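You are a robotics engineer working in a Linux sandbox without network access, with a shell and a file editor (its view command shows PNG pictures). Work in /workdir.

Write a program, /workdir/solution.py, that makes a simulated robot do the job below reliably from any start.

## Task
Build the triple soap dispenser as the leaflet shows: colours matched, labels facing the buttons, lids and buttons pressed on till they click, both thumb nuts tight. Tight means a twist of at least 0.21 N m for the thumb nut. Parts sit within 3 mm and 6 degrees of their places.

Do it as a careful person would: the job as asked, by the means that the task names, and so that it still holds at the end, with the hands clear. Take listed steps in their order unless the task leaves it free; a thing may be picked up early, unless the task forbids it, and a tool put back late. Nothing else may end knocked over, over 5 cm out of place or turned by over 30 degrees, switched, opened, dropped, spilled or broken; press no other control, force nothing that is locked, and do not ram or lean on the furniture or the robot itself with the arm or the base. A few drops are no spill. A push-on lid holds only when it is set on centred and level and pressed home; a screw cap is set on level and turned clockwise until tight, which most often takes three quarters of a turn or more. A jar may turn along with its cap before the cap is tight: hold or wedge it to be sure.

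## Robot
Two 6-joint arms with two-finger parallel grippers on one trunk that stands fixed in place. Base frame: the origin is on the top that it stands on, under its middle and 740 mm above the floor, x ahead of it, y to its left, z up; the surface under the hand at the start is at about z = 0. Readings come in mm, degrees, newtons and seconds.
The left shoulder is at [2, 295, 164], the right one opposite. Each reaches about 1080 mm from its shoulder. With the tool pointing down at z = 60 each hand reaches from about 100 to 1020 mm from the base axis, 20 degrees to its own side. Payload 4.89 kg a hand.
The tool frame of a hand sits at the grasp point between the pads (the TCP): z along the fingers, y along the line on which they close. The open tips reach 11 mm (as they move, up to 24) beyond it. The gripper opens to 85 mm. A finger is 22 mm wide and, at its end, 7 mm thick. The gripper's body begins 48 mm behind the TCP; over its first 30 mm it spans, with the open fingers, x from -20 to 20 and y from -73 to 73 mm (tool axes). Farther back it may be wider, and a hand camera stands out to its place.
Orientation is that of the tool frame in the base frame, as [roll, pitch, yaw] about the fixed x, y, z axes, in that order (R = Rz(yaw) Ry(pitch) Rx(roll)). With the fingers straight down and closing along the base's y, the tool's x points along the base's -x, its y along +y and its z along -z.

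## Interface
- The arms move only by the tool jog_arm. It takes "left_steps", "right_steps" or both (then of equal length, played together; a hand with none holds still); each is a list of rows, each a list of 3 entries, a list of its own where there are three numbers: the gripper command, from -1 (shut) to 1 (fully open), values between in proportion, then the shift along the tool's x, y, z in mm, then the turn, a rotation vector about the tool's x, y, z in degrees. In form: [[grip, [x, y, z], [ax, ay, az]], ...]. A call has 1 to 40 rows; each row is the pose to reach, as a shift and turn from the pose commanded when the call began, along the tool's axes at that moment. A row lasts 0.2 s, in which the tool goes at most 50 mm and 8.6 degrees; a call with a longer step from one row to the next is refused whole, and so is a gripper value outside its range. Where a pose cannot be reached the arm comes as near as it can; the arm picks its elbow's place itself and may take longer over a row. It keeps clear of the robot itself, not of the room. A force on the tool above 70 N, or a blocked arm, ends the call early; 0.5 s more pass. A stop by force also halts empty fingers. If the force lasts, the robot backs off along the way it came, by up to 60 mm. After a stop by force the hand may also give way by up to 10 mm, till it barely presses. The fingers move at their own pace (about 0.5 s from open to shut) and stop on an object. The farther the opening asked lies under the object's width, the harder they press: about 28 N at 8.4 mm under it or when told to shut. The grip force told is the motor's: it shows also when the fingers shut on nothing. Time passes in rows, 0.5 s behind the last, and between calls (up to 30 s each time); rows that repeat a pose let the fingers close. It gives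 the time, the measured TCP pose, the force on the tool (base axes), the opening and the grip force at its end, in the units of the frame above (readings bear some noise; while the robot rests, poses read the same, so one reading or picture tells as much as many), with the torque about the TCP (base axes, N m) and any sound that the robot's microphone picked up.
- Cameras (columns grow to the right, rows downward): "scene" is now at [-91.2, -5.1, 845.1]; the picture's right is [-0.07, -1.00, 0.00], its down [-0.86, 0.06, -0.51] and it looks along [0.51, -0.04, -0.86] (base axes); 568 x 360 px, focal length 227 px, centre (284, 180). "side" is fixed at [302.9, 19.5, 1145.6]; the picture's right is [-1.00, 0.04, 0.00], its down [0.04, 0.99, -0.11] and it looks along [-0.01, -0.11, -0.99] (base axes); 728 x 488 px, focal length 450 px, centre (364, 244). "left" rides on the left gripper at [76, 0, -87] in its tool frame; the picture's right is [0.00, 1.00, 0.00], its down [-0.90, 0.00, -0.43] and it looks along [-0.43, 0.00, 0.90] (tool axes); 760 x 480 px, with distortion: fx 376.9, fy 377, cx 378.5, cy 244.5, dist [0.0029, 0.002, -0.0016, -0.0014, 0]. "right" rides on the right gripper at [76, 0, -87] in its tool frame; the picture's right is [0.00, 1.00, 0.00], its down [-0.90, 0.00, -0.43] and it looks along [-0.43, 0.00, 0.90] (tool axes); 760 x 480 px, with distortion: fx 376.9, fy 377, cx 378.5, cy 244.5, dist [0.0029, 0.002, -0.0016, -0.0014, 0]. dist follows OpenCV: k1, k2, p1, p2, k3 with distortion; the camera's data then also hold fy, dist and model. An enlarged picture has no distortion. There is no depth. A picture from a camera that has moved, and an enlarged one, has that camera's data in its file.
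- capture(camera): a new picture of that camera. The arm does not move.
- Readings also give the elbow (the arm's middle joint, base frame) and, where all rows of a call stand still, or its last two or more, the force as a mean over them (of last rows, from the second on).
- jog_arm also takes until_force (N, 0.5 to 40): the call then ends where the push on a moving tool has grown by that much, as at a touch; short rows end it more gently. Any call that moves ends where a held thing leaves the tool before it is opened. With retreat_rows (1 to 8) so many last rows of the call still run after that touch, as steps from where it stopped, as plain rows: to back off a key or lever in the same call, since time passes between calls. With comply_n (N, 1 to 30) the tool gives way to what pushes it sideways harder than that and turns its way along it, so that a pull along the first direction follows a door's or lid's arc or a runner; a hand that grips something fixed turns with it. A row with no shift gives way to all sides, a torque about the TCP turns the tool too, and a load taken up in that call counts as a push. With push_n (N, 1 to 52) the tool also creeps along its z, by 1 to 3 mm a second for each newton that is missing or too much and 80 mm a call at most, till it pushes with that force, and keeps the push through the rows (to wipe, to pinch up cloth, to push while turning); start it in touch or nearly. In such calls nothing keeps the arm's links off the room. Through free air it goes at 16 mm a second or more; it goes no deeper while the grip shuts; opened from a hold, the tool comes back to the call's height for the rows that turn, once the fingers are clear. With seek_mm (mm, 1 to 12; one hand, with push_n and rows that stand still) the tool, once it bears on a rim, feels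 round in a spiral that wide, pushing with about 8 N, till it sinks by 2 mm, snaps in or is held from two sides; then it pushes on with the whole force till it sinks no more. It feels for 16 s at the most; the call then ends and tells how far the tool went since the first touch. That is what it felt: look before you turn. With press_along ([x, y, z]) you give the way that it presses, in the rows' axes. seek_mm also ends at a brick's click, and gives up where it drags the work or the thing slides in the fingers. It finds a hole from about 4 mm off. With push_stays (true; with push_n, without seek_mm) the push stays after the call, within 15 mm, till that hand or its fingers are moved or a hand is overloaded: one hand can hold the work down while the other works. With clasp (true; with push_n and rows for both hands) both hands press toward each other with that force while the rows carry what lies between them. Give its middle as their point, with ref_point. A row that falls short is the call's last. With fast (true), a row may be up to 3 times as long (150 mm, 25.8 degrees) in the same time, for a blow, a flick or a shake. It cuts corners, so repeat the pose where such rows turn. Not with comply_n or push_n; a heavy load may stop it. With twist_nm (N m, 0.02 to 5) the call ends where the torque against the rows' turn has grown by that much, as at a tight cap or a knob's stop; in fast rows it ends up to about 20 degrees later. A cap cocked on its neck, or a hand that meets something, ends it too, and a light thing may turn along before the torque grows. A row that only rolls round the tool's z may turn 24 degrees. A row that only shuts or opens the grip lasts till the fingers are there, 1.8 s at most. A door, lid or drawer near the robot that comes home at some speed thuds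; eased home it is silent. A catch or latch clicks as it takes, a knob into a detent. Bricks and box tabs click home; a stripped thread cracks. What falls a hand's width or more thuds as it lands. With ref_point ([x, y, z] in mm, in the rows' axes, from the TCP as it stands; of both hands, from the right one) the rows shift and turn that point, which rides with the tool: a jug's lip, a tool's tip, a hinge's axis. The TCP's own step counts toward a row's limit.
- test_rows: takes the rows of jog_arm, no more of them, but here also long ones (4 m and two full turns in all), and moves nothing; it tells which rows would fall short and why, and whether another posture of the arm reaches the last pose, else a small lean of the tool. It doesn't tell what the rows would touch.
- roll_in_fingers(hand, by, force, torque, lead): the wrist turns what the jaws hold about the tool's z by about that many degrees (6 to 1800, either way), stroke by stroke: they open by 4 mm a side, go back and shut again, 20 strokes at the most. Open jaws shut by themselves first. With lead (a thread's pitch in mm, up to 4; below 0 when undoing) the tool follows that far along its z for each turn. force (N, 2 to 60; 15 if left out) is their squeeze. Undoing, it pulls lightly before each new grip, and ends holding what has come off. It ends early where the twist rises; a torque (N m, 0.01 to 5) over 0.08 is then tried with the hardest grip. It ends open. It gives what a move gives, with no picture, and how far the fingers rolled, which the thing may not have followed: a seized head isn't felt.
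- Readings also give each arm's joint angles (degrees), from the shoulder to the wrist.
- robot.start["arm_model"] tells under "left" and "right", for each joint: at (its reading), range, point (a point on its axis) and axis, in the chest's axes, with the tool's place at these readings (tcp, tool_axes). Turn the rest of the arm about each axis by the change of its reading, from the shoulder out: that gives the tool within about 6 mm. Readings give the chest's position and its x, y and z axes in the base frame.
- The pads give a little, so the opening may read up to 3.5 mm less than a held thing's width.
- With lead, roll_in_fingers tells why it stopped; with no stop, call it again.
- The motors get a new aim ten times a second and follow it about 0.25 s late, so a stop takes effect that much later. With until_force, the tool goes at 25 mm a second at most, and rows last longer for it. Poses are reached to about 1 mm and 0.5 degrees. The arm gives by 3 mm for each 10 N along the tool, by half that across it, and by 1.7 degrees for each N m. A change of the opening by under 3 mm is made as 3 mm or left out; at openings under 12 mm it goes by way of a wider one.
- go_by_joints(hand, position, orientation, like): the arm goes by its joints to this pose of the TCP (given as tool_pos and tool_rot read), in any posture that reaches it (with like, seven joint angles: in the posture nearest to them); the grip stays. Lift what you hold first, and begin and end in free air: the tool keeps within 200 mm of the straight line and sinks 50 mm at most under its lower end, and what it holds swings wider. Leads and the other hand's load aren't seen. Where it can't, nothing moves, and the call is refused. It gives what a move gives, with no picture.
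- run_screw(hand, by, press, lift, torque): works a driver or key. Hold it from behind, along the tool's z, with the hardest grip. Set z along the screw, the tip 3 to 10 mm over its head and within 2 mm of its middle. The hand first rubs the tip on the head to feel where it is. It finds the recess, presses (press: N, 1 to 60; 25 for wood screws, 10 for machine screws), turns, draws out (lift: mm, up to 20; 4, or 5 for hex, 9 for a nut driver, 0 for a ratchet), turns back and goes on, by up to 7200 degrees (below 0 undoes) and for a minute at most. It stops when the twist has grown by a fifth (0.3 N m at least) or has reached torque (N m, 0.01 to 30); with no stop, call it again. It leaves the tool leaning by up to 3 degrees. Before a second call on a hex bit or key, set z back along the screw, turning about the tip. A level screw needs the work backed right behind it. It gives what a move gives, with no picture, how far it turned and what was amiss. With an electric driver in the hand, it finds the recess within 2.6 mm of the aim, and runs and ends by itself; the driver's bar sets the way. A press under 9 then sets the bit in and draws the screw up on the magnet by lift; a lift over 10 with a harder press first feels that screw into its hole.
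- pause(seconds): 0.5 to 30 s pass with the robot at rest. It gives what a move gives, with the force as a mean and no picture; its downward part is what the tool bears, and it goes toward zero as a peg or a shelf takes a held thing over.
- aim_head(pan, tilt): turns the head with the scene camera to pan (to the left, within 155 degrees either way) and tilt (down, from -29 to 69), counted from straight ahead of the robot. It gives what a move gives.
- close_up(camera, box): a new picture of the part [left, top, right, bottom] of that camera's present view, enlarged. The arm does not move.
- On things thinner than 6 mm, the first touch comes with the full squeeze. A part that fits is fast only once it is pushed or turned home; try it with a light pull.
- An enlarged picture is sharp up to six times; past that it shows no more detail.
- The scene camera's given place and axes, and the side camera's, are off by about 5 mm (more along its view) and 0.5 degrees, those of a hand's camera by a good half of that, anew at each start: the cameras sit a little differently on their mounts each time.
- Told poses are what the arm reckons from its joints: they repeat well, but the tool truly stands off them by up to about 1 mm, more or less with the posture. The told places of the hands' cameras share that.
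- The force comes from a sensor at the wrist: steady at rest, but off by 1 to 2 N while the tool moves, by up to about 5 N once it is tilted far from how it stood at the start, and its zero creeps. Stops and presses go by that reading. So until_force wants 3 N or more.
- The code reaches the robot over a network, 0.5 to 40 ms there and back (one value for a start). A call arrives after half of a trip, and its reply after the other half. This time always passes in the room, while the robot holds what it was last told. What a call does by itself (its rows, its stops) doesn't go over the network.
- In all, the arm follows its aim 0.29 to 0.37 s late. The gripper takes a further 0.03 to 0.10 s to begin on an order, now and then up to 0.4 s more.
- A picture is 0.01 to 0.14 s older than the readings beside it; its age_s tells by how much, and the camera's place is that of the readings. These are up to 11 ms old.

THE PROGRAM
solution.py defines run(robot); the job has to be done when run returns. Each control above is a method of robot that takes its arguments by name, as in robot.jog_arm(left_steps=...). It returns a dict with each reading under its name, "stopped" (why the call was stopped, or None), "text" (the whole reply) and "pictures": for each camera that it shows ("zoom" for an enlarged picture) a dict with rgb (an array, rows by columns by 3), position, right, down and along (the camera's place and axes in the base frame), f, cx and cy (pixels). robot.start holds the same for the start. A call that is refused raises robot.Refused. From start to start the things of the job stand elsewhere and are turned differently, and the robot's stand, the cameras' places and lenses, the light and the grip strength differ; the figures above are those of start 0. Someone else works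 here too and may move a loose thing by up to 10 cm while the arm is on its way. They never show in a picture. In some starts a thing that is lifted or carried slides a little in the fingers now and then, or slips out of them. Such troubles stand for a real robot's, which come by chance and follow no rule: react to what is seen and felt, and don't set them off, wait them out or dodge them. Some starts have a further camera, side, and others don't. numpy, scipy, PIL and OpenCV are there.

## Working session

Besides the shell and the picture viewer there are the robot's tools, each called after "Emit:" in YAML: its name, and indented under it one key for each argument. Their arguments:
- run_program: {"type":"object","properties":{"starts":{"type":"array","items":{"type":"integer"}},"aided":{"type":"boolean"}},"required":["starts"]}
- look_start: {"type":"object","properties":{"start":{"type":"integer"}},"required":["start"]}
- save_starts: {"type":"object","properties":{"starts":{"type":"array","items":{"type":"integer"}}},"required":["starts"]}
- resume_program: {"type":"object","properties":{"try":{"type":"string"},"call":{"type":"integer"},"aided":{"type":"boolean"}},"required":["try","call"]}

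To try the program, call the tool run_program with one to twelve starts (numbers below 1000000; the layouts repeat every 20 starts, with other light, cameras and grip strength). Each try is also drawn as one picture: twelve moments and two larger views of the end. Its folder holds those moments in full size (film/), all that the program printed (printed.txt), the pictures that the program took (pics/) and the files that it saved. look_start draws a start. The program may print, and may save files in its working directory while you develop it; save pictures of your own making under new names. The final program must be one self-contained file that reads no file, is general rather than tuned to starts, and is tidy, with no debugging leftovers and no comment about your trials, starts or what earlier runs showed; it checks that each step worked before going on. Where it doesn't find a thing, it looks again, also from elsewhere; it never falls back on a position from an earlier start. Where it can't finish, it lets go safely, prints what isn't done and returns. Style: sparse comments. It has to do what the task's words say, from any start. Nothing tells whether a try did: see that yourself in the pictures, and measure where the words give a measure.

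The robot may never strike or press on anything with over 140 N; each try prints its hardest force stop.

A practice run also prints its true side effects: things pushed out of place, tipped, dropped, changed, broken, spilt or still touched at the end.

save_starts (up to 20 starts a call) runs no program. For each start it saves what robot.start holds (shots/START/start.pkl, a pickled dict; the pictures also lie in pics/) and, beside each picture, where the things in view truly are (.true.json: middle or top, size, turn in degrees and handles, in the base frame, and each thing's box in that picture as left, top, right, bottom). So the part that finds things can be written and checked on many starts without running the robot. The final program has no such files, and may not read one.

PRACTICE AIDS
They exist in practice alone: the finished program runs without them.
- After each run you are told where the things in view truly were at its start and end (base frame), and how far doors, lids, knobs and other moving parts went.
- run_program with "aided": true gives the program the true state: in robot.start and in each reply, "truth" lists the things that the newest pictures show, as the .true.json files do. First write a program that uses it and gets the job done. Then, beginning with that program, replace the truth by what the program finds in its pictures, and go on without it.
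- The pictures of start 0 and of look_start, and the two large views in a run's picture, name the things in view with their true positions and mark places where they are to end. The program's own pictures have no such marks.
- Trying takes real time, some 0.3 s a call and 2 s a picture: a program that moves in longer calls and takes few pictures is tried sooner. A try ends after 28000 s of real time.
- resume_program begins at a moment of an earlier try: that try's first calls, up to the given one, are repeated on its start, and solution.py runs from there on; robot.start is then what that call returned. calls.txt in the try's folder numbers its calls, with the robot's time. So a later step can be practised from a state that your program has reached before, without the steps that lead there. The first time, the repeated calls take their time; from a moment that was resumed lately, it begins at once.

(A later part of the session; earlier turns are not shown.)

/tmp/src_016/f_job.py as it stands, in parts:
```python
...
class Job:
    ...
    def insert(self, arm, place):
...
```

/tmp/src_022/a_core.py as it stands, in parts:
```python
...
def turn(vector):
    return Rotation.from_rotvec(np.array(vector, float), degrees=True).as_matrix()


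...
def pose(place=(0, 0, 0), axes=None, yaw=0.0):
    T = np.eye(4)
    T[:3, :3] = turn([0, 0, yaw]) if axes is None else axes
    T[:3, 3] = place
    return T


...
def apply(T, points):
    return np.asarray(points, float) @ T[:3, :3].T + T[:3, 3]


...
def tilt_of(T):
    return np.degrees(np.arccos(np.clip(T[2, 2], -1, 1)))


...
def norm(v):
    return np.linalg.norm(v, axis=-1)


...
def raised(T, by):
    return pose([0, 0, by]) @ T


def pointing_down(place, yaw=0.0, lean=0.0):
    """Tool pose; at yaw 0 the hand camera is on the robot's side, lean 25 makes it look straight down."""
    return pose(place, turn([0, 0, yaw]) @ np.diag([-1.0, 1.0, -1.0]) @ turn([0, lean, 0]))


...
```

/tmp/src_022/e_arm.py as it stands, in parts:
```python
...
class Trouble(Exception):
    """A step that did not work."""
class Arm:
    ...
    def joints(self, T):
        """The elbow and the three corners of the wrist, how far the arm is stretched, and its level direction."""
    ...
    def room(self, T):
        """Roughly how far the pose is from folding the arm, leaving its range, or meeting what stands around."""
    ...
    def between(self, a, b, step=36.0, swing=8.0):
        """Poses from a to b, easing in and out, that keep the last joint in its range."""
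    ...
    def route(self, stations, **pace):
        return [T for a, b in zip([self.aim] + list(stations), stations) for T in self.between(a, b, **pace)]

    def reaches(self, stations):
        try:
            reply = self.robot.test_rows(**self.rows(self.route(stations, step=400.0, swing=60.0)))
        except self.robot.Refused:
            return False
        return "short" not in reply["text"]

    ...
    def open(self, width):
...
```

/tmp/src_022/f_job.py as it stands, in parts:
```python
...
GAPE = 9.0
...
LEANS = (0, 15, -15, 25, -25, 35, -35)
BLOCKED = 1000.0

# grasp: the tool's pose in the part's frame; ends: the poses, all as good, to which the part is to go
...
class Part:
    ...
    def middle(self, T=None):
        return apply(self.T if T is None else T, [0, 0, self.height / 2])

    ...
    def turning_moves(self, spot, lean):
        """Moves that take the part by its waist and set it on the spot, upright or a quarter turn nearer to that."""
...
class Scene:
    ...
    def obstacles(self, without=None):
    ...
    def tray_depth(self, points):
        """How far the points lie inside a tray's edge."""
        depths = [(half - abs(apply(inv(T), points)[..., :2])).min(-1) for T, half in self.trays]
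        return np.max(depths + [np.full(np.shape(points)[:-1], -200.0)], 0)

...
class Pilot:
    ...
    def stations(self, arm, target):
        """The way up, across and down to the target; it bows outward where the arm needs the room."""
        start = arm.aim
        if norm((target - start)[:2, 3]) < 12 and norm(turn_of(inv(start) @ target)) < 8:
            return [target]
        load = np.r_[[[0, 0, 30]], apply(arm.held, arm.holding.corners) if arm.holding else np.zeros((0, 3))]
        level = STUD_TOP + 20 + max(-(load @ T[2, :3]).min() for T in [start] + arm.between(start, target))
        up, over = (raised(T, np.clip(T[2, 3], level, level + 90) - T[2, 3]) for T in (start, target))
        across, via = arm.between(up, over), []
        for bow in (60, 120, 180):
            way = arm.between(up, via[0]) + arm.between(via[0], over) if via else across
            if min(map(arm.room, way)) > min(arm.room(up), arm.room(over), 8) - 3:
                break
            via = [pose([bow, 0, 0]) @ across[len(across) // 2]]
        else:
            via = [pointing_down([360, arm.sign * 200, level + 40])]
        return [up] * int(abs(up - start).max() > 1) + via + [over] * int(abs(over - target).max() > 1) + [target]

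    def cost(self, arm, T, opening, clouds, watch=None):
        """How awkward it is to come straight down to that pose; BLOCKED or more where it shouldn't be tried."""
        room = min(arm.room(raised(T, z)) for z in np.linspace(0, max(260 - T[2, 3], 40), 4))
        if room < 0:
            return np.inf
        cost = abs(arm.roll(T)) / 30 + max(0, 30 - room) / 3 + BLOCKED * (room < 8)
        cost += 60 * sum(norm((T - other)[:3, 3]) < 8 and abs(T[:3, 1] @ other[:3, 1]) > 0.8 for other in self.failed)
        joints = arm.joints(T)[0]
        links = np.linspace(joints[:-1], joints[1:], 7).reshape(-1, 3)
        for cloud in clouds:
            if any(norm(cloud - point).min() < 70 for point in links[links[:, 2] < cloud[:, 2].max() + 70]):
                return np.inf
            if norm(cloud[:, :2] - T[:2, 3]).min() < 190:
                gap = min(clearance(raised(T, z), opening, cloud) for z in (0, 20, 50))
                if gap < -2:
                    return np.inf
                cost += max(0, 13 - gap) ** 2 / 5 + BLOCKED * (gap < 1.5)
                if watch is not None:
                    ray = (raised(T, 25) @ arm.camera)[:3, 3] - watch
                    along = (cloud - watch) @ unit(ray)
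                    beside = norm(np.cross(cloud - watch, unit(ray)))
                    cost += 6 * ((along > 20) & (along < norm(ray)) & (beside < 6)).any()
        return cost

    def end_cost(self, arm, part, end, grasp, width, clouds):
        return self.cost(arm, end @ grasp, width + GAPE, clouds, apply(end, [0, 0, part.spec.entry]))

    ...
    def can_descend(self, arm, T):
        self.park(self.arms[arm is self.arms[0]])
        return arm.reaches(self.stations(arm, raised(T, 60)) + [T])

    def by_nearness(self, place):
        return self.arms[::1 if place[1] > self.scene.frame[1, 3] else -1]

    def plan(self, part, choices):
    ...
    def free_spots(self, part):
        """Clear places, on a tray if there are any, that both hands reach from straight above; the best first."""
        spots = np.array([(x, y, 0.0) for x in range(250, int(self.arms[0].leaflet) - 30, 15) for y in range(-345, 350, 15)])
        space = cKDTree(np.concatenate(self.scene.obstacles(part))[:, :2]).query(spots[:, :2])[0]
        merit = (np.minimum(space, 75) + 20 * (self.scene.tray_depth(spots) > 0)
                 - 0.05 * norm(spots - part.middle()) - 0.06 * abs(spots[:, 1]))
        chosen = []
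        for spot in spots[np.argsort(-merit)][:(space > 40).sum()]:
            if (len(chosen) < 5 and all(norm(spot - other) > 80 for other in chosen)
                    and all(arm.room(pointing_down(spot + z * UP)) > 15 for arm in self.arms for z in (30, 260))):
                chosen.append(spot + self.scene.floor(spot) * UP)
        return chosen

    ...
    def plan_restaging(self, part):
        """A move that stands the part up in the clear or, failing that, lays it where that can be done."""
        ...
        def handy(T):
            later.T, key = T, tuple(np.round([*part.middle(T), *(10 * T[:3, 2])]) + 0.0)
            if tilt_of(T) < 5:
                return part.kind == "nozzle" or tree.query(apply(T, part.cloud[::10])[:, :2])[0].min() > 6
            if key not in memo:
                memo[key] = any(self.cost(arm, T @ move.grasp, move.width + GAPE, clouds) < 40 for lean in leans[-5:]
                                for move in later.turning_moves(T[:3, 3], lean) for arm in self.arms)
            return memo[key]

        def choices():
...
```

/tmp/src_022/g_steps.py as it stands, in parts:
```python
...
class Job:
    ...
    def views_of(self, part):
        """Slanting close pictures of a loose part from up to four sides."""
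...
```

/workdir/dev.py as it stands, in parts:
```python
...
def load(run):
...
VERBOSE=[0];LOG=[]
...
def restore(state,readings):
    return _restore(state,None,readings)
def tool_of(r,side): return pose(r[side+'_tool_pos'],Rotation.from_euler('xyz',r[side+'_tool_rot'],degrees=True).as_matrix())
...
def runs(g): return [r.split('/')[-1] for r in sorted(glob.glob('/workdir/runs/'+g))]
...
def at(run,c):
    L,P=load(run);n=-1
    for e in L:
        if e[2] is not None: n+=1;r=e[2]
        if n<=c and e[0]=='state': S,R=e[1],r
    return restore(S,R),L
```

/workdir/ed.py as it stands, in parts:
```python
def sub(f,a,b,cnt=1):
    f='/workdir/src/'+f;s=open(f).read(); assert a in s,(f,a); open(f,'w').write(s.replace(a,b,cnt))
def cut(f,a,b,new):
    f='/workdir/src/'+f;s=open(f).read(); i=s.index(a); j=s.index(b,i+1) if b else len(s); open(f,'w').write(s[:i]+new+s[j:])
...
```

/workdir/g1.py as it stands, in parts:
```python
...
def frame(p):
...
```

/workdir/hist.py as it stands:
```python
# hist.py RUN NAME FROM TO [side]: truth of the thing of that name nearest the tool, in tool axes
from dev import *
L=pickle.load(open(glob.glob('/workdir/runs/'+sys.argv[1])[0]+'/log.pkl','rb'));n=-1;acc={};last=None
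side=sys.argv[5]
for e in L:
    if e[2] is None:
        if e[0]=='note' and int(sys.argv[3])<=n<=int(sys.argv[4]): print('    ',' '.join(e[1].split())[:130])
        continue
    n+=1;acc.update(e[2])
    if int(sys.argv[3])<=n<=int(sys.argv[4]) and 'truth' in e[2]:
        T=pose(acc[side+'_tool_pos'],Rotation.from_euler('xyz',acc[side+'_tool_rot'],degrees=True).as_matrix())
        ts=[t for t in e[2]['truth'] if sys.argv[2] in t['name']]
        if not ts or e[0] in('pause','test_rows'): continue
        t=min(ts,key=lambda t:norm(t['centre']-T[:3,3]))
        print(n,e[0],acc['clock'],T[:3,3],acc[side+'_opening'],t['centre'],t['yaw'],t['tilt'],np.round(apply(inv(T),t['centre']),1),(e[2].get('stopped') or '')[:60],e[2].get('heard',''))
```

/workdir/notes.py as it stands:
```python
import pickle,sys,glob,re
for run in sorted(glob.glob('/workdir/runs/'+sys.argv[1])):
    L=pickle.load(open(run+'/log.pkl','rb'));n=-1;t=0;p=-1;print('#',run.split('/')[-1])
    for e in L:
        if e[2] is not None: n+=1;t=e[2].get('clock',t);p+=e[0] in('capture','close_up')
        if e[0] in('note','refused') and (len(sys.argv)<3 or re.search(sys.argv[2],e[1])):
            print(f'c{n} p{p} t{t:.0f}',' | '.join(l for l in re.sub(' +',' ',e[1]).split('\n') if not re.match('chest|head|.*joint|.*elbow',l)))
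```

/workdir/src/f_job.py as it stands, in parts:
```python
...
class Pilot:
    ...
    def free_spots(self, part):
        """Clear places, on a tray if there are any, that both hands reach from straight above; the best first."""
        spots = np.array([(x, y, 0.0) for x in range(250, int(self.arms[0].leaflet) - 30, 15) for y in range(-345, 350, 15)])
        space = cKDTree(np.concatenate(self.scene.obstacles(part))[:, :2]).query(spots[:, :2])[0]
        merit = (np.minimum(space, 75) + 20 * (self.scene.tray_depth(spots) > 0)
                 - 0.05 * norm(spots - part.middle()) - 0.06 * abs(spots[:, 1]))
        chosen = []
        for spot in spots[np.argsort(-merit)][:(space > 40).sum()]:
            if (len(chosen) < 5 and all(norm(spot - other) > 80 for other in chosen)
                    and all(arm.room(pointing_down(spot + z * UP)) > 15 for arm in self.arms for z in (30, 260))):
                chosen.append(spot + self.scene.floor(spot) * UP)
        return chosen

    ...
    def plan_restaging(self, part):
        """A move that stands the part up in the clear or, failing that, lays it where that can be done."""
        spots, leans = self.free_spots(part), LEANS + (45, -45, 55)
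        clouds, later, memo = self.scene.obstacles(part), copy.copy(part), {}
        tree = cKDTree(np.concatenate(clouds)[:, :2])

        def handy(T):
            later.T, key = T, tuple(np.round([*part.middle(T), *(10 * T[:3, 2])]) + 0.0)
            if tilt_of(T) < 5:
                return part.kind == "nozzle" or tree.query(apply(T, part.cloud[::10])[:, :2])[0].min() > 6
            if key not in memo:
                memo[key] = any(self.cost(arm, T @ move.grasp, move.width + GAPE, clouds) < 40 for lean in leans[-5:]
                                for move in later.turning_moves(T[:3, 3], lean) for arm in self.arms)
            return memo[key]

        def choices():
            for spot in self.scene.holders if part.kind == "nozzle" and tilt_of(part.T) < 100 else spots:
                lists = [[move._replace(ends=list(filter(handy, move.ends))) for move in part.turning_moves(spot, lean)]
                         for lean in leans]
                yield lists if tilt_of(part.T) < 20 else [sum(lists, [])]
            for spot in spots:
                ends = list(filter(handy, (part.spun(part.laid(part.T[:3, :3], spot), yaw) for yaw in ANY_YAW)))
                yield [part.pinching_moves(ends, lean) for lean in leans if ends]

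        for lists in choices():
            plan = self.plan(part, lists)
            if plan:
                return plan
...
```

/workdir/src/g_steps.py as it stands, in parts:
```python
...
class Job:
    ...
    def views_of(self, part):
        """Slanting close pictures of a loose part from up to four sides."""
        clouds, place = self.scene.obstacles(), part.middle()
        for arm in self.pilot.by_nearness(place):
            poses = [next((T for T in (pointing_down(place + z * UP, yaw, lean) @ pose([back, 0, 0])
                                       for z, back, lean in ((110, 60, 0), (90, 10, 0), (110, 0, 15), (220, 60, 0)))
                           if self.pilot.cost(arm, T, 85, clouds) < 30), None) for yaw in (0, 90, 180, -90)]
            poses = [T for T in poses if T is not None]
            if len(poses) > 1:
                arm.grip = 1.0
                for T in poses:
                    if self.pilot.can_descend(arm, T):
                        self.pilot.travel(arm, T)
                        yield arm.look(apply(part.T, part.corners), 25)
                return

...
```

```bash
cd /workdir && python3 notes.py '023_start122' | awk '/===== button/{f=1} f' | grep -v ' more \| press \| frame \| half \|twist' | cut -c1-170 | head -120
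```

```text
c594 p121 t1098 ===== button yellow [-70.0, -47.2, 78.0]
c611 p125 t1129 lies 0.75 t90 h-144 z11; 0.73 t92 h-144 z11; 0.73 t92 h-144 z11; 0.61 t90 h36 z11; 0.58 t86 h36 z11; 0.56 t84 h36 z11;
c612 p125 t1129 plan right 15.00 9.60 16.77 8.84 to tilt 90.00 [ 275.14 -202.69 11. ]
c618 p127 t1164 seen button yellow 0.93 [ 290.65 -388.2 11.14] -54.14 moved [-0.58 0.44 -0.01]
c621 p127 t1168 grip 25.20 [-0.45 -0. -0.04]
c621 p127 t1168 DROP 60
c629 p128 t1178 TROUBLE it slipped out of the fingers
c631 p128 t1181 ===== button yellow [-70.0, -47.2, 78.0]
c634 p129 t1184 offset 0.00 [0. 0. 0.]
c638 p130 t1190 found button yellow 0.85 [ 330.96 -385.77 10.86] 90.00
c656 p134 t1221 lies 0.81 t90 h-149 z11; 0.77 t93 h-149 z11; 0.76 t93 h-149 z11; 0.68 t99 h-149 z11; 0.63 t90 h31 z11; 0.57 t90 h32 z11;
c657 p134 t1221 plan right 0.00 5.98 -142.36 34.77 to tilt 90.00 [442.02 47.86 7. ]
c664 p136 t1258 seen button yellow 0.78 [ 341.75 -379.79 11.05] -58.73 moved [-0.06 0.41 -0.05]
c667 p136 t1262 grip 25.20 [ 0.7 0.37 -0.15]
c670 p137 t1265 held 0.25 [ 7.85 -0.03 22.43] moved [-0.01 -0.03 0. ] [-0. 0.01 0. ]
c675 p138 t1276 held 0.22 [ 7.86 -0.03 22.46] moved [ 0.01 -0. 0.03] [-0. 0.01 0. ]
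c677 p138 t1282 move button [ 0.1 -0.03 0.17]
c679 p138 t1285 ===== button yellow [-70.0, -47.2, 78.0]
c698 p142 t1323 lies 0.94 t90 h91 z7; 0.85 t90 h91 z8; 0.83 t89 h91 z8; 0.74 t90 h-89 z7; 0.72 t84 h-89 z8; 0.71 t84 h-89 z8;
c699 p142 t1323 plan left 0.00 1.48 -30.20 32.01 to tilt 90.00 [445.24 47.5 7. ]
c705 p144 t1355 seen button yellow 0.76 [445.48 35.29 7.02] -178.85 moved [ 0.29 0.14 -0.12]
c708 p144 t1359 grip 25.20 [0.9 0.48 0.84]
c711 p145 t1362 held 0.17 [ 9.54 0.01 23.48] moved [0.86 0.01 0.02] [-0. 0.01 0. ]
c715 p146 t1369 held 0.17 [ 9.55 0.01 23.53] moved [0.01 0. 0.04] [ 0. 0.01 -0. ]
c717 p146 t1376 move button [-0.26 0.2 -0.04]
c719 p146 t1378 ===== button yellow [-70.0, -47.2, 78.0]
c736 p150 t1408 lies 0.83 t90 h77 z7; 0.73 t93 h77 z8; 0.72 t93 h77 z8; 0.68 t90 h-103 z7; 0.61 t90 h-104 z8; 0.61 t90 h-104 z8;
c737 p150 t1408 plan left 0.00 1.03 -16.08 33.57 to tilt 90.00 [442.11 47.84 7. ]
c743 p152 t1436 seen button yellow 0.76 [439.5 35.79 7.23] 166.48 moved [ 0.46 0.16 -0.04]
c746 p152 t1440 grip 25.20 [ 0.51 -0.21 0.38]
c749 p153 t1443 held 0.16 [ 9.34 -0.04 22.97] moved [ 0.61 -0.04 0.01] [-0. 0.01 -0. ]
c753 p154 t1447 held 0.17 [ 9.34 -0.04 22.99] moved [0.01 0. 0.02] [0. 0.01 0. ]
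c755 p154 t1454 move button [0.07 0.27 0.18]
c757 p154 t1457 ===== button yellow [-70.0, -47.2, 78.0]
c775 p158 t1487 lies 0.84 t90 h77 z7; 0.72 t90 h-103 z7; 0.71 t93 h77 z8; 0.70 t93 h77 z8; 0.53 t88 h-103 z8; 0.52 t88 h-103 z8;
c776 p158 t1487 plan left 0.00 1.05 -16.37 33.48 to tilt 90.00 [442.2 47.82 7. ]
c782 p160 t1518 seen button yellow 0.76 [439.68 35.99 7.12] 166.65 moved [-0.17 -0.45 0.07]
c785 p160 t1522 grip 25.20 [ 0.28 -0.41 0.46]
c788 p161 t1525 held 0.15 [ 8.79 0. 23.07] moved [0.41 0. 0. ] [-0. 0. 0.]
c792 p162 t1529 held 0.17 [ 8.8 0. 23.09] moved [0.01 0. 0.02] [0. 0.01 0. ]
c794 p162 t1536 move button [ 1.14 -0.08 -0.1 ]
c796 p162 t1539 ===== button yellow [-70.0, -47.2, 78.0]
c813 p166 t1568 lies 0.82 t90 h77 z7; 0.81 t87 h77 z8; 0.81 t87 h77 z8; 0.71 t90 h-103 z7; 0.59 t90 h-104 z8; 0.59 t90 h-104 z8;
c814 p166 t1568 plan left 0.00 1.05 -16.45 33.47 to tilt 90.00 [442.2 47.82 7. ]
c820 p168 t1599 seen button yellow 0.76 [441.07 35.62 7.11] 166.91 moved [ 0.24 0.28 -0.04]
c823 p168 t1603 grip 24.70 [-0.07 -0.06 -0.89]
c826 p169 t1606 held 0.16 [ 8.57 -0.01 21.7 ] moved [ 0.63 -0.01 0.01] [ 0. 0.01 -0. ]
c830 p170 t1610 held 0.16 [ 8.58 -0. 21.73] moved [0.01 0. 0.03] [0. 0.01 0. ]
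c832 p170 t1617 move button [-0.09 -0.49 0.24]
c834 p170 t1620 ===== button yellow [-70.0, -47.2, 78.0]
c851 p174 t1650 lies 0.84 t90 h77 z7; 0.75 t89 h77 z8; 0.72 t90 h-103 z7; 0.71 t93 h78 z8; 0.61 t90 h-104 z8; 0.61 t90 h-104 z8;
c852 p174 t1650 plan left 0.00 1.05 -16.47 33.49 to tilt 90.00 [442.19 47.82 7. ]
c858 p176 t1679 seen button yellow 0.76 [439.95 34.99 7.25] 167.05 moved [ 0.1 -0.06 -0.1 ]
c861 p176 t1683 grip 25.20 [-0.03 -0.38 0.37]
c864 p177 t1686 held 0.16 [ 8.87 0.02 22.97] moved [0.77 0.02 0.01] [-0. 0.01 0. ]
c868 p178 t1690 held 0.17 [ 8.87 0.01 22.97] moved [ 0. -0. 0.] [-0. -0. -0.]
c870 p178 t1696 move button [ 0.18 -0.22 0.29]
c872 p178 t1699 ===== button yellow [-70.0, -47.2, 78.0]
c889 p182 t1729 lies 0.84 t90 h77 z7; 0.73 t93 h78 z8; 0.72 t93 h78 z8; 0.71 t90 h-103 z7; 0.58 t90 h-104 z8; 0.56 t90 h-105 z8;
c890 p182 t1729 plan left 0.00 1.06 -16.63 33.44 to tilt 90.00 [442.23 47.81 7. ]
c896 p184 t1757 seen button yellow 0.76 [439.87 35.45 7.18] 167.09 moved [-0.04 0.16 -0.16]
c899 p184 t1761 grip 24.70 [0.14 0.37 0.75]
c902 p185 t1764 held 0.16 [ 8.39 0.01 23.32] moved [0.4 0.01 0.01] [-0. 0.01 0. ]
c906 p186 t1767 held 0.17 [ 8.4 0.01 23.35] moved [0.01 0. 0.03] [0. 0.01 0. ]
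c908 p186 t1774 move button [ 0.12 -0.53 -0.19]
c910 p186 t1777 ===== bar None [0, 0, 169.0]
c913 p186 t1783 plan right 0.00 6.39 88.41 45.72 to tilt 0.00 [332.42 1.55 169.08]
c920 p188 t1794 seen bar None 0.89 [ 460.42 -316.81 12.5 ] 87.06 moved [ 0.23 0.32 -0.4 ]
c923 p188 t1798 grip 25.90 [0.98 0.01 0.79]
c923 p188 t1798 DROP 45
c931 p189 t1807 TROUBLE it slipped out of the fingers
c933 p189 t1810 ===== bar None [0, 0, 169.0]
c936 p190 t1812 offset 0.00 [0. 0. 0.]
c939 p191 t1818 found bar None 0.91 [ 465.61 -281.61 16.78] 0.00
c952 p194 t1840 lies 0.86 t0 h0 z17; 0.86 t0 h0 z17; 0.81 t2 h-9 z18; 0.81 t2 h-9 z18; 0.81 t2 h-9 z18; 0.81 t2 h-9 z18;
c953 p194 t1840 plan right 0.00 17.37 -86.22 17.11 to tilt 0.00 [332.42 1.55 169.08]
c960 p196 t1861 seen bar None 0.87 [ 465.78 -279.92 12.66] 86.96 moved [-0.04 1.52 -0.54]
c963 p196 t1866 grip 25.90 [-0.38 -0.08 0.43]
c966 p197 t1869 held 0.75 [-0.13 -0.11 19.47] moved [-0.03 -0.11 0.03] [ 0. -0.36 0.04]
c971 p199 t1875 held 0.72 [-0.08 0.08 19.61] moved [0.05 0.18 0.14] [-0. 2.06 0.03]
c974 p200 t1880 held 0.82 [-0.1 0.02 19.82] moved [-0.02 -0.05 0.21] [-0. -0.88 -0.02]
c976 p200 t1885 hover [-0.16 0.25 30.93] [ 0. -0.2 -1.6]
c977 p200 t1886 touch 24.53 [-0.1 -0.5 1.9]
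c990 p200 t1897 down [ 0.98 -0.18 0.63]
c994 p201 t1900 offset 0.78 [-0.32 1.07 -1.69]
c994 p201 t1900 home True -1.69
c994 p201 t1900 ===== nut None [-112.0, 0, 177.0]
c995 p201 t1900 plan right 0.00 15.66 -7.49 12.04 to tilt 0.00 [ 360.12 -106.89 176.75]
c1001 p203 t1911 seen nut None 0.71 [ 247.74 -260.89 4.22] -0.32 moved [0.04 0.49 0.04]
c1004 p203 t1915 grip 29.30 [-0.54 0.69 2.03]
c1004 p203 t1915 DROP 60
c1013 p204 t1927 TROUBLE it slipped out of the fingers
c1015 p204 t1930 ===== nut None [-112.0, 0, 177.0]
c1018 p205 t1933 offset 0.00 [0. 0. 0.]
c1021 p206 t1937 found nut None 0.87 [ 161.91 -259.49 7.87] 180.00
c1031 p208 t1955 lies 0.73 t180 h1 z8; 0.69 t176 h41 z9; 0.68 t176 h38 z9; 0.68 t3 h-64 z3; 0.67 t2 h-138 z4; 0.67 t6 h-12 z3;
c1032 p208 t1955 plan right 55.00 14.34 -28.04 19.84 to tilt 80.00 [ 257.1 -210. 17.6]
c1034 p208 t1977 TROUBLE the right arm stopped on its way: stopped in row 13 (right hand): the arm was blocked; the commanded pose is now the measured one
c1035 p208 t1978 ===== nut None [-112.0, 0, 177.0]
c1036 p208 t1978 plan right 55.00 14.34 -28.04 19.84 to tilt 80.00 [ 257.1 -210. 17.6]
c1037 p208 t1986 TROUBLE the right arm stopped on its way: stopped in row 5 (right hand): the arm was blocked; the commanded pose is now the measured one
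c1039 p208 t1990 ===== nut None [-112.0, 0, 177.0]
c1040 p208 t1990 plan right 55.00 14.34 -28.04 19.84 to tilt 80.00 [ 257.1 -210. 17.6]
c1041 p208 t1995 TROUBLE the right arm stopped on its way: stopped in row 4 (right hand): the arm was blocked (forearm on something outside); the commanded pose is now th
c1042 p208 t1997 ===== nut None [-112.0, 0, 177.0]
c1043 p208 t1997 plan right 55.00 14.34 -28.04 19.84 to tilt 80.00 [ 257.1 -210. 17.6]
c1049 p210 t2008 seen nut None 0.73 [ 162.34 -259.01 16.48] 0.53 moved [0.09 0.2 0.45]
c1052 p210 t2012 grip 0.00 [-0.08 -0.02 0.18]
c1053 p210 t2012 TROUBLE the grip missed
c1055 p210 t2016 ===== nut None [-112.0, 0, 177.0]
c1057 p210 t2019 TROUBLE the right arm stopped on its way: stopped in row 14 (right hand): the arm was blocked; the commanded pose is now the measured one
c1059 p210 t2023 ===== nut None [-112.0, 0, 177.0]
c1068 p212 t2038 lies 0.70 t180 h0 z8; 0.66 t175 h58 z8; 0.66 t175 h54 z8; 0.66 t5 h-66 z3; 0.66 t4 h-59 z3; 0.66 t4 h-79 z3;
c1069 p212 t2038 plan right 35.00 6.39 0.74 14.95 to tilt 180.00 [295. 180. 20.05]
c1076 p214 t2062 seen nut None 0.72 [ 168.52 -282.01 17.46] 0.00 moved [ 0.05 -0.12 1.39]
c1079 p214 t2066 grip 28.80 [0.17 0.05 0.52]
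c1082 p215 t2069 held 0.81 [ 5.69 -0.06 16.01] moved [ 0.05 -0.06 0.04] [ 0. -0. -0.]
c1086 p216 t2078 held 0.80 [ 5.69 -0.06 16.01] moved [ 0. -0.01 0. ] [ 0. 0. -0.]
c1088 p216 t2084 move nut [-0.07 0.5 10.95]
c1090 p216 t2086 ===== nut None [-112.0, 0, 177.0]
```

```bash
cd /workdir && python3 notes.py '023_start119' | awk '/===== nut/{f=1} f' | grep -v ' more \| press \| frame \| half \|twist' | cut -c1-170 | head -40; cat show.py
```

```text
c734 p159 t1467 ===== nut None [-112.0, 0, 177.0]
c735 p159 t1467 plan right 0.00 13.29 -2.09 12.14 to tilt 0.00 [444.11 -32.95 177.36]
c741 p161 t1476 seen nut None 0.71 [ 270.98 -292.77 4.26] 0.32 moved [ 0.75 -0.41 0.04]
c744 p161 t1481 grip 30.00 [-0.38 -0.33 1.39]
c744 p161 t1481 DROP 60
c753 p162 t1492 TROUBLE it slipped out of the fingers
c755 p162 t1495 ===== nut None [-112.0, 0, 177.0]
c758 p163 t1497 offset 0.00 [0. 0. 0.]
c761 p164 t1502 found nut None 0.88 [ 147.88 -258.53 7.93] 180.00
c766 p165 t1515 found nut None 0.42 [438.28 -26.37 93.07] 90.00
c767 p166 t1515 seen nut None 0.54 [443.69 -23.37 93.09] -156.99 moved [-1.86 -0.39 0.02]
c784 p170 t1544 lies 0.23 t71 h-163 z86; 0.17 t103 h21 z100; 0.17 t80 h-159 z94; 0.15 t78 h-156 z101; 0.09 t66 h-165 z77; 0.08 t95 h25 z103;
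c813 p177 t1624 found nut None 0.86 [ 148.21 -258.91 7.89] 180.00
c817 p178 t1637 found nut None 0.87 [ 148.1 -258.23 7.92] 180.00
c821 p179 t1650 found nut None 0.86 [ 147.77 -259.25 7.61] 180.00
c829 p181 t1677 found nut None 0.84 [ 147.23 -259.81 7.29] 180.00
c838 p183 t1710 found nut None 0.80 [ 148.41 -259.05 7.82] 180.00
c850 p186 t1742 TROUBLE it is nowhere to be seen
# show.py SCALE RUN:pic ... : pictures with the state's outlines (before the update; with + after track_held; - none)
from dev import *
ims=[];cache={};VERBOSE[0]=1
sc=float(sys.argv[1])
for a in sys.argv[2:]:
    run,p=a.split(':')
    if run not in cache: cache[run]=moments('*'+run if '_' not in run else run)
    m=cache[run][int(p.rstrip('+-'))];job,arm,v=revive(m)
    if p[-1]=='+': job.scene.track_held(arm,v)
    items=[(q.shape,q.T) for q in job.scene.loose]+([(arm.holding.shape,v.tool@arm.held)] if arm.holding else [])
    ims.append(draw(v,items if p[-1]!='-' else [],label=a[-9:]))
sheet(ims,'/tmp/a.png',int(1.9/sc),sc)
```

```bash
cd /workdir && cat > t4.py <<'EOF'
from dev import *
VERBOSE[0]=1
job,L=at('023_start122',744)
sc=job.scene
part=[p for p in sc.loose if p.kind=='button' and p.colour=='yellow'][0]
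print(part.T, part.middle())
Pilot.can_descend=lambda s,a,T:True
spots=job.pilot.free_spots(part);print(spots)
clouds=sc.obstacles(part)
for spot in spots[:2]:
  for lean in LEANS+(45,-45,55):
    for m in part.turning_moves(spot,lean):
        for arm in job.arms:
            c=job.pilot.cost(arm,part.T@m.grasp,m.width+GAPE,clouds)
            e=min(job.pilot.end_cost(arm,part,T,m.grasp,m.width,clouds) for T in m.ends)
            print(spot,lean,arm.side,round(m.width,1),round(c,1),round(e,1),round(arm.room(part.T@m.grasp)))
n=-1
for e in L:
    if e[2] is not None: n+=1
    if 698<=n<=700 and e[0]=='test_rows': print(n,e[2]['text'][:300])
EOF
python3 t4.py; python3 - <<'EOF'
import pickle
L=pickle.load(open('/workdir/runs/023_start122/log.pkl','rb'));n=-1
for e in L:
    if e[2] is not None:
        n+=1
        if n in(1034,1037,1041,1057): print(n,e[2]['clock'],{k:v for k,v in e[2].items() if k.startswith('right_') and k[6:] in('tool_pos','tool_rot','joint angles','elbow')},e[2]['stopped'][:120])
EOF
```

```text
[[ -0.97  -0.     0.23 439.04]
 [  0.23  -0.     0.97  35.63]
 [  0.     1.     0.     7.27]
 [  0.     0.     0.     1.  ]] [441.93  47.79   7.27]
[array([445.,  60.,   0.]), array([295., 180.,   4.]), array([445., 300.,   4.]), array([385., 165.,   4.]), array([445., -30.,   0.])]
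[445.  60.   0.] 35 left 40.0 9.3 inf 11
[445.  60.   0.] 35 right 40.0 inf inf -7
[445.  60.   0.] -35 left 40.0 inf inf 11
[445.  60.   0.] -35 right 40.0 inf inf -7
[445.  60.   0.] 45 left 40.0 inf 1083.7 -4
[445.  60.   0.] 45 right 40.0 inf 1086.3 -30
[445.  60.   0.] -45 left 40.0 inf 1075.3 -4
[445.  60.   0.] -45 right 40.0 inf 1072.7 -30
[445.  60.   0.] 55 left 40.0 inf 36.9 -11
[445.  60.   0.] 55 right 40.0 inf 1051.9 -56
[295. 180.   4.] 35 left 40.0 9.3 inf 11
[295. 180.   4.] 35 right 40.0 inf inf -7
[295. 180.   4.] -35 left 40.0 inf inf 11
[295. 180.   4.] -35 right 40.0 inf 2.2 -7
[295. 180.   4.] 45 left 40.0 inf 36.8 -4
[295. 180.   4.] 45 right 40.0 inf 6.5 -30
[295. 180.   4.] -45 left 40.0 inf 17.4 -4
[295. 180.   4.] -45 right 40.0 inf 1.4 -30
[295. 180.   4.] 55 left 40.0 inf 4.9 -11
[295. 180.   4.] 55 right 40.0 inf 2.8 -56
699 every row is in reach
1034 1976.8 {'right_tool_pos': [244.3, -209.9, 262.6], 'right_tool_rot': [-155.0, -19.6, -128.4], 'right_joint angles': [44.0, -19.8, 0.0, 119.7, 83.8, 117.3, -8.0], 'right_elbow': [-48.1, -515.1, 564.0]} stopped in row 13 (right hand): the arm was blocked; the commanded pose is now the measured one
1037 1986.2 {'right_tool_pos': [222.4, -204.2, 257.8], 'right_tool_rot': [-155.1, -28.2, -118.7], 'right_joint angles': [50.1, -16.9, 0.0, 118.8, 78.8, 119.8, -11.3], 'right_elbow': [-25.0, -511.0, 571.0]} stopped in row 5 (right hand): the arm was blocked; the commanded pose is now the measured one
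1041 1995.2 {'right_tool_pos': [201.6, -215.0, 288.1], 'right_tool_rot': [-158.0, -37.3, -108.4], 'right_joint angles': [53.9, -16.9, 0.0, 114.9, 68.2, 121.8, -16.5], 'right_elbow': [-19.1, -516.0, 571.1]} stopped in row 4 (right hand): the arm was blocked (forearm on something outside); the commanded pose is now the measure
1057 2019.2 {'right_tool_pos': [217.1, -225.4, 255.7], 'right_tool_rot': [-156.3, -32.7, -114.8], 'right_joint angles': [49.3, -18.5, 0.0, 120.6, 76.7, 121.4, -15.6], 'right_elbow': [-33.1, -518.0, 567.0]} stopped in row 14 (right hand): the arm was blocked; the commanded pose is now the measured one
```

View /workdir/runs/023_start122/film.png

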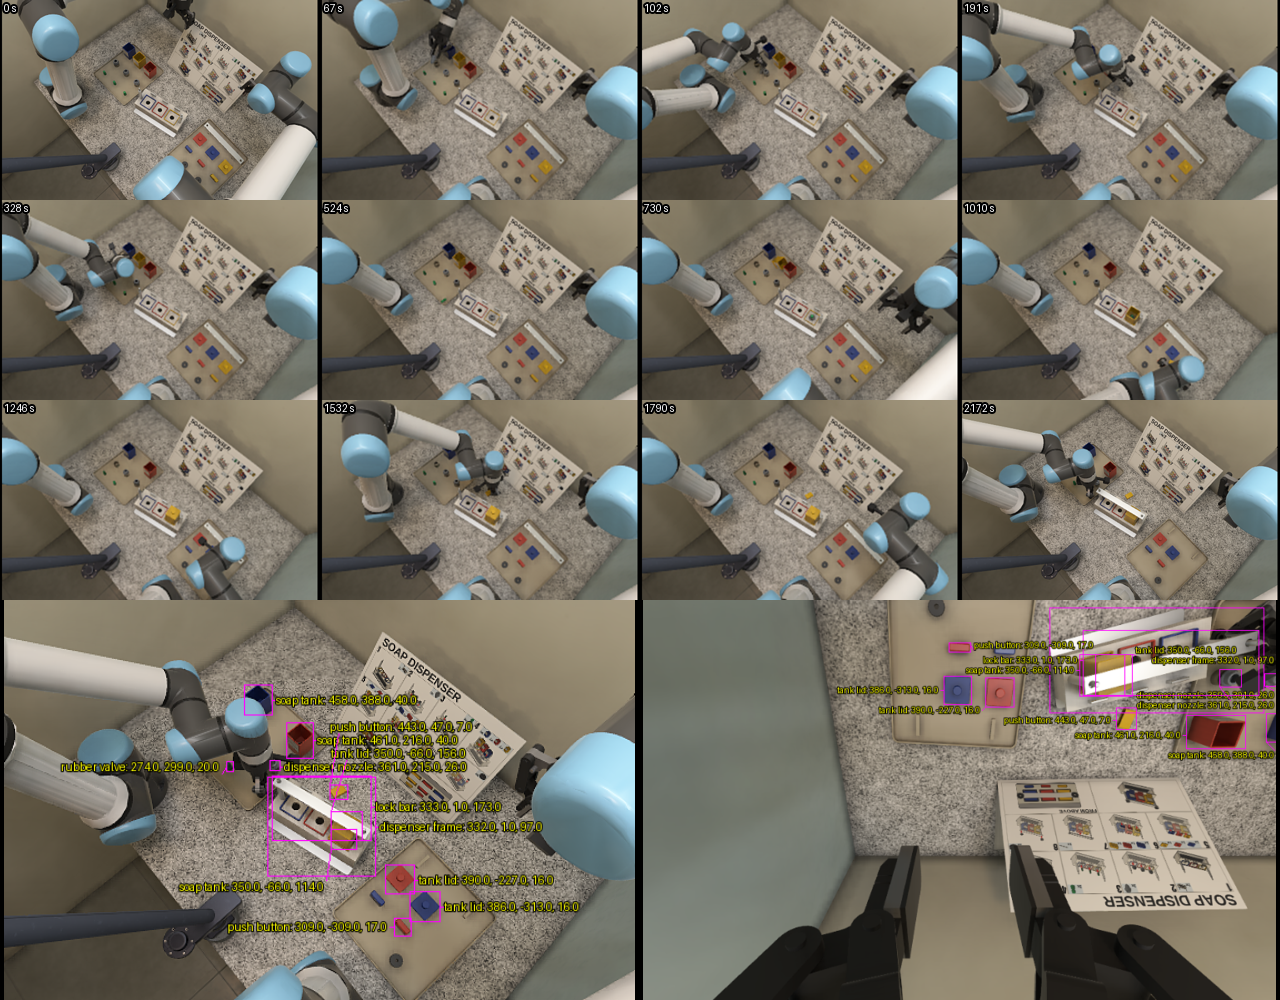

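```bash
cd /workdir && cat > t4.py <<'EOF'
from dev import *
VERBOSE[0]=1
job,L=at('023_start122',1033)
arm=job.arms[1];print(arm.wall,job.arms[0].wall)
n=-1
for e in L:
    if e[2] is not None:
        n+=1
        if n in(1032,1033,1034,1037,1041,1057):
            T=tool_of(e[2],'right');print(n,e[0],T[:3,3],arm.joints(T)[0][0],e[2]['right_elbow'],arm.room(T))
import glob,pickle
for r in runs('02[23]*')+runs('019*'):
    L=pickle.load(open('runs/'+r+'/log.pkl','rb'))
    S=[e[1] for e in L if e[0]=='state'][-1]
    w=[a[1]['wall'] for a in S['arms']]
    el=[max(s*e[2][k][1] for e in L if e[2] and k in e[2]) for k,s in(('left_elbow',1),('right_elbow',-1))]
    print(r,w,el,sum(w))
EOF
python3 t4.py
```

```text
582 622
1032 test_rows [ 171.8 -260.1   98.9] [-273.74 -491.01  417.72] [-276.0, -483.0, 417.0] 10.043543124134246
1033 jog_arm [ 349.3 -203.7  282.8] [ -88.89 -459.6   560.29] [-90.9, -453.0, 559.9] 52.401907356953586
1034 jog_arm [ 244.3 -209.9  262.6] [ -43.7  -520.28  563.97] [-48.1, -515.1, 564.0] -8.280805348170816
1037 jog_arm [ 222.4 -204.2  257.8] [ -19.59 -515.13  570.69] [-25.0, -511.0, 571.0] -3.130815665177238
1041 jog_arm [ 201.6 -215.   288.1] [ -13.   -520.11  570.73] [-19.1, -516.0, 571.1] -8.114507459271067
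1057 jog_arm [ 217.1 -225.4  255.7] [ -28.05 -522.44  567.16] [-33.1, -518.0, 567.0] -10.438588950604412
022_start123 [np.int64(622), np.int64(582)] [479.1, 462.1] 1204
022_start125 [np.int64(622), np.int64(580)] [523.0, 491.9] 1202
022_start126 [np.int64(572), np.int64(632)] [483.2, 458.9] 1204
022_start127 [np.int64(570), np.int64(632)] [472.0, 524.0] 1202
022_start129 [np.int64(572), np.int64(630)] [464.2, 488.0] 1202
022_start130 [np.int64(620), np.int64(580)] [500.0, 480.8] 1200
023_start119 [np.int64(572), np.int64(632)] [485.0, 442.0] 1204
023_start120 [np.int64(572), np.int64(630)] [486.1, 420.1] 1202
023_start122 [np.int64(622), np.int64(582)] [504.9, 518.0] 1204
019_start112 [np.int64(620), np.int64(582)] [447.1, 453.0] 1202
019_start113 [np.int64(622), np.int64(582)] [464.0, 472.1] 1204
019_start114 [np.int64(620), np.int64(580)] [509.9, 458.0] 1200
019_start121 [np.int64(624), np.int64(580)] [456.9, 476.1] 1204
019_start124 [np.int64(572), np.int64(632)] [462.1, 444.0] 1204
019_start128 [np.int64(622), np.int64(580)] [502.0, 492.8] 1202
```

```bash
cd /workdir && cat > t5.py <<'EOF'
from dev import *
for r in runs(sys.argv[1]):
    L=pickle.load(open('runs/'+r+'/log.pkl','rb'))
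    S=[e[1] for e in L if e[0]=='state'][-1]
    acc={};job=restore(S,acc);n=-1;out=[];step=''
    for e in L:
        if e[0]=='note' and e[1].startswith('====='): step=e[1].split()[1]
        if e[2] is None: continue
        n+=1
        if e[0]=='jog_arm':
            for arm in job.arms:
                if arm.side+'_steps' in e[1]:
                    T=arm.tool;P=[T@pose(x[1],turn(x[2])) for x in e[1][arm.side+'_steps']]
                    k=min(P,key=arm.room)
                    if arm.room(k)<4: out.append((n,step,arm.side[0],round(arm.room(k)),k[:3,3].round().tolist()))
        acc.update(e[2])
    print(r,out[:8])
EOF
python3 t5.py '022*'; python3 t5.py '019*'; python3 t5.py '023*'
```

```text
022_start123 []
022_start125 []
022_start126 []
022_start127 []
022_start129 []
022_start130 []
019_start112 []
019_start113 []
019_start114 []
019_start121 []
019_start124 []
019_start128 []
023_start119 [(1, '', 'r', -12, [649.0, -453.0, 316.0])]
023_start120 []
023_start122 [(1034, 'nut', 'r', -15, [223.0, -225.0, 259.0]), (1037, 'nut', 'r', -11, [217.0, -218.0, 257.0]), (1039, 'nut', 'r', -9, [222.0, -204.0, 308.0]), (1041, 'nut', 'r', -9, [218.0, -206.0, 304.0]), (1044, 'nut', 'r', -7, [197.0, -217.0, 284.0]), (1057, 'nut', 'r', -14, [222.0, -225.0, 257.0]), (1059, 'nut', 'r', -16, [217.0, -225.0, 306.0]), (1061, 'nut', 'r', -4, [235.0, -220.0, 269.0])]
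```

```bash
cd /workdir && cat ed.py && cat > /tmp/e.py <<'EOF'
import sys; sys.path.insert(0,'/workdir')
from ed import *
cut(F,'        across, via = arm.between(up, over), []','    def cost(','''        least = min(arm.room(up), arm.room(over), 8) - 3
        for via in self.detours(arm, up, over):
            if all(arm.room(T) > least for a, b in zip([up] + via, via + [over]) for T in arm.between(a, b)):
                return [up] * int(abs(up - start).max() > 1) + via + [over] * int(abs(over - target).max() > 1) + [target]
        raise Trouble(f"the {arm.side} arm has no room to get there")

    def detours(self, arm, a, b):
        across = arm.between(a, b)
        middle = across[len(across) // 2]
        yield []
        for bow in (60, 120, 180):
            yield [pose([bow, 0, 0]) @ middle]
        for x, y in itertools.product((360, 440, 280), (200, 300, 100, 400)):
            hub = pointing_down([x, arm.sign * y, middle[2, 3] + 40])
            for T in (hub, middle, a, b):
                yield [pose(hub[:3, 3], T[:3, :3])]

''')
sub(F,'''        return arm.reaches(self.stations(arm, raised(T, 60)) + [T])
''','''        try:
            return arm.reaches(self.stations(arm, raised(T, 60)) + [T])
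        except Trouble:
            return False
''')
sub(F,'''        for spot in spots[np.argsort(-merit)][:(space > 40).sum()]:''','''        for spot in spots[space > 40][np.argsort(-merit[space > 40])]:''')
sub(F,'''                memo[key] = any(self.cost(arm, T @ move.grasp, move.width + GAPE, clouds) < 40 for lean in leans[-5:]
                                for move in later.turning_moves(T[:3, 3], lean) for arm in self.arms)
''','''                memo[key] = any(self.cost(arm, T @ move.grasp, move.width + GAPE, clouds) < 40
                                and any(self.cost(arm, end @ move.grasp, move.width + GAPE, clouds) < 40 for end in move.ends[::2])
                                for lean in leans[-5:] for move in later.turning_moves(spots[0], lean) for arm in self.arms)
''')
sub(G,'''((110, 60, 0), (90, 10, 0), (110, 0, 15), (220, 60, 0)))''','''VIEWPOINTS)''')
sub(F,'''BLOCKED = 1000.0
''','''VIEWPOINTS = ((110, 60, 0), (90, 10, 0), (110, 0, 15), (220, 60, 0), (130, 130, -10), (130, -60, 45))  # up, back, lean
BLOCKED = 1000.0
''')
EOF
python3 /tmp/e.py; grep -n -A22 'def stations' src/f_job.py | head -5
cat > t4.py <<'EOF'
from dev import *
VERBOSE[0]=1
Arm.reaches=lambda s,st:True
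Pilot.park=lambda s,a:None
for run,c,kind in [('023_start122',612,'button'),('023_start122',658,'button'),('023_start122',744,'button'),('023_start122',1049,'nut'),('023_start122',1076,'nut')]:
    job,L=at(run,c+6*(c in(612,658)))
    part=[p for p in job.scene.loose if p.kind==kind and tilt_of(p.T)>20][0]
    t=time.time()
    try: job.pilot.plan_restaging(part)
    except Trouble as e: print(e)
    print(run,c,part.middle(),round(time.time()-t))
job,L=at('023_start122',1033);arm=job.arms[1]
part=[p for p in job.scene.loose if p.kind=='nut' and tilt_of(p.T)>20][0]
a,m=job.pilot.plan_restaging(part);T=part.T@m.grasp
st=job.pilot.stations(arm,raised(T,245-T[2,3]));print([s[:3,3] for s in st],min(map(arm.room,arm.route(st))))
job,L=at('023_start119',814)
part=[p for p in job.scene.loose if p.kind=='nut'];print(len(part))
part=Part('nut',None,pose([148,-259,16],turn([180,0,0])))
Pilot.travel=lambda s,a,T:print(a.side,T[:3,3],T[:3,2]);Arm.look=lambda *a:1
print(list(job.views_of(part)))
EOF
python3 t4.py
```

```text
def sub(f,a,b,cnt=1):
    f='/workdir/src/'+f;s=open(f).read(); assert a in s,(f,a); open(f,'w').write(s.replace(a,b,cnt))
def cut(f,a,b,new):
    f='/workdir/src/'+f;s=open(f).read(); i=s.index(a); j=s.index(b,i+1) if b else len(s); open(f,'w').write(s[:i]+new+s[j:])
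A,B,C,D,E,F='a_core.py','b_shapes.py','c_vision.py','d_find.py','e_arm.py','f_job.py'
G,Z='g_steps.py','z_debug.py'
298:    def stations(self, arm, target):
299-        """The way up, across and down to the target; it bows outward where the arm needs the room."""
300-        start = arm.aim
301-        if norm((target - start)[:2, 3]) < 12 and norm(turn_of(inv(start) @ target)) < 8:
302-            return [target]
it lies where no hand can take it
023_start122 612 [ 281.09 -395.95   11.15] 10
it lies where no hand can take it
023_start122 658 [ 331.11 -386.67   11.1 ] 9
it lies where no hand can take it
023_start122 744 [441.93  47.79   7.27] 12
plan right 35.0 3.57 4.62 23.21 to tilt 180.0 [295.   180.    20.05]
023_start122 1049 [ 162.25 -259.21    8.  ] 11
plan right 35.0 6.39 0.74 14.95 to tilt 180.0 [295.   180.    20.05]
023_start122 1076 [ 168.48 -281.89    8.04] 11
plan right 35.0 3.9 4.7 22.19 to tilt 180.0 [295.   180.    20.05]
[array([ 171.91, -259.49,  245.  ]), array([ 175.55, -259.44,  245.  ])] 15.04922495264509
1
right [ 190.43 -259.     95.55] [-0.71  0.   -0.71]
right [ 148.   -216.57   95.55] [-0.   -0.71 -0.71]
right [ 208.   -259.    117.97] [ 0.  0. -1.]
[1, 1, 1]
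```

```bash
cd /workdir && cat > /tmp/e.py <<'EOF'
import sys; sys.path.insert(0,'/workdir')
from ed import *
cut(F,'        clouds, later, memo = self.scene.obstacles(part), copy.copy(part), {}','        def choices():','''        clouds, later, memo = self.scene.obstacles(part), copy.copy(part), {}
        tree = cKDTree(np.concatenate(clouds)[:, :2])

        def easy(arm, T, move):
            key = (arm.side, move.width, *np.round(T @ move.grasp, 1).ravel() + 0.0)
            if key not in memo:
                memo[key] = self.cost(arm, T @ move.grasp, move.width + GAPE, clouds) < 40
            return memo[key]

        def handy(T):
            later.T = T
            if tilt_of(T) < 5:
                return part.kind == "nozzle" or tree.query(apply(T, part.cloud[::10])[:, :2])[0].min() > 6
            return any(easy(arm, T, move) and any(easy(arm, pose(spot) @ end, move) for spot in spots for end in move.ends[::2])
                       for lean in leans[-5:] for move in later.turning_moves(np.zeros(3), lean) for arm in self.arms)

''')
sub(F,'''        merit = (np.minimum(space, 75) + 20 * (self.scene.tray_depth(spots) > 0)
                 - 0.05 * norm(spots - part.middle()) - 0.06 * abs(spots[:, 1]))''','''        merit = (np.minimum(space, 75) + 20 * (self.scene.tray_depth(spots) > 0) - 0.05 * norm(spots - part.middle())
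                 - 0.2 * abs(norm(spots - self.scene.frame[:3, 3]) - 260))''')
EOF
python3 /tmp/e.py; python3 t4.py; python3 hist.py 023_start122 nut 1083 1090 right; python3 - <<'EOF'
import pickle
L=pickle.load(open('/workdir/runs/023_start122/log.pkl','rb'));n=-1
for e in L:
    if e[2] is not None:
        n+=1
        if n in range(1086,1090): print(n,e[0],{k:v for k,v in e[2].items() if k.startswith('right_') and k[6:] in('tool_pos','tool_rot','contact_force')},e[2]['stopped'])
EOF
```

```text
plan right 15.0 8.84 16.2 12.85 to tilt 90.0 [305.14 247.31  11.  ]
023_start122 612 [ 281.09 -395.95   11.15] 8
plan right 0.0 2.17 37.64 34.77 to tilt 90.0 [305.69 246.47  11.  ]
023_start122 658 [ 331.11 -386.67   11.1 ] 10
plan left 0.0 1.95 -16.32 33.57 to tilt 90.0 [301.55 229.36  11.  ]
023_start122 744 [441.93  47.79   7.27] 8
plan right 55.0 10.57 -28.04 19.84 to tilt 80.0 [287.1 240.   17.6]
023_start122 1049 [ 162.25 -259.21    8.  ] 31
plan right 35.0 9.58 0.76 8.59 to tilt 180.0 [295.   240.    20.05]
023_start122 1076 [ 168.48 -281.89    8.04] 128
plan right 55.0 10.19 -27.86 19.71 to tilt 80.0 [287.1 240.   17.6]
[array([ 171.91, -259.49,  245.  ]), array([ 440., -100.,  285.]), array([ 155.7 , -236.61,  245.  ])] 8.88936791321737
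1
right [ 190.43 -259.     95.55] [-0.71  0.   -0.71]
right [ 148.   -216.57   95.55] [-0.   -0.71 -0.71]
right [ 208.   -259.    117.97] [ 0.  0. -1.]
[1, 1, 1]
     held 0.80 [ 5.69 -0.06 16.01] moved [ 0. -0.01 0. ] [ 0. 0. -0.]
     move nut [-0.07 0.5 10.95]
     ===== nut None [-112.0, 0, 177.0]
1086 close_up {} None
1087 jog_arm {'right_tool_pos': [291.4, 193.4, 66.3], 'right_tool_rot': [179.3, -35.3, -74.3], 'right_contact_force': [0.5, 0.8, -0.8]} None
1088 jog_arm {'right_tool_pos': [291.3, 193.9, 40.8], 'right_tool_rot': [179.3, -35.2, -74.3], 'right_contact_force': [-0.2, 0.6, 0.0]} stopped in row 12 (right hand): the force on the tool changed by as much as was asked; the commanded pose now lies on the row's line, as far along as the tool got
1089 jog_arm {'right_tool_pos': [291.3, 193.9, 40.7], 'right_tool_rot': [179.3, -35.2, -74.3], 'right_contact_force': [-0.2, 0.6, -0.3]} None
```

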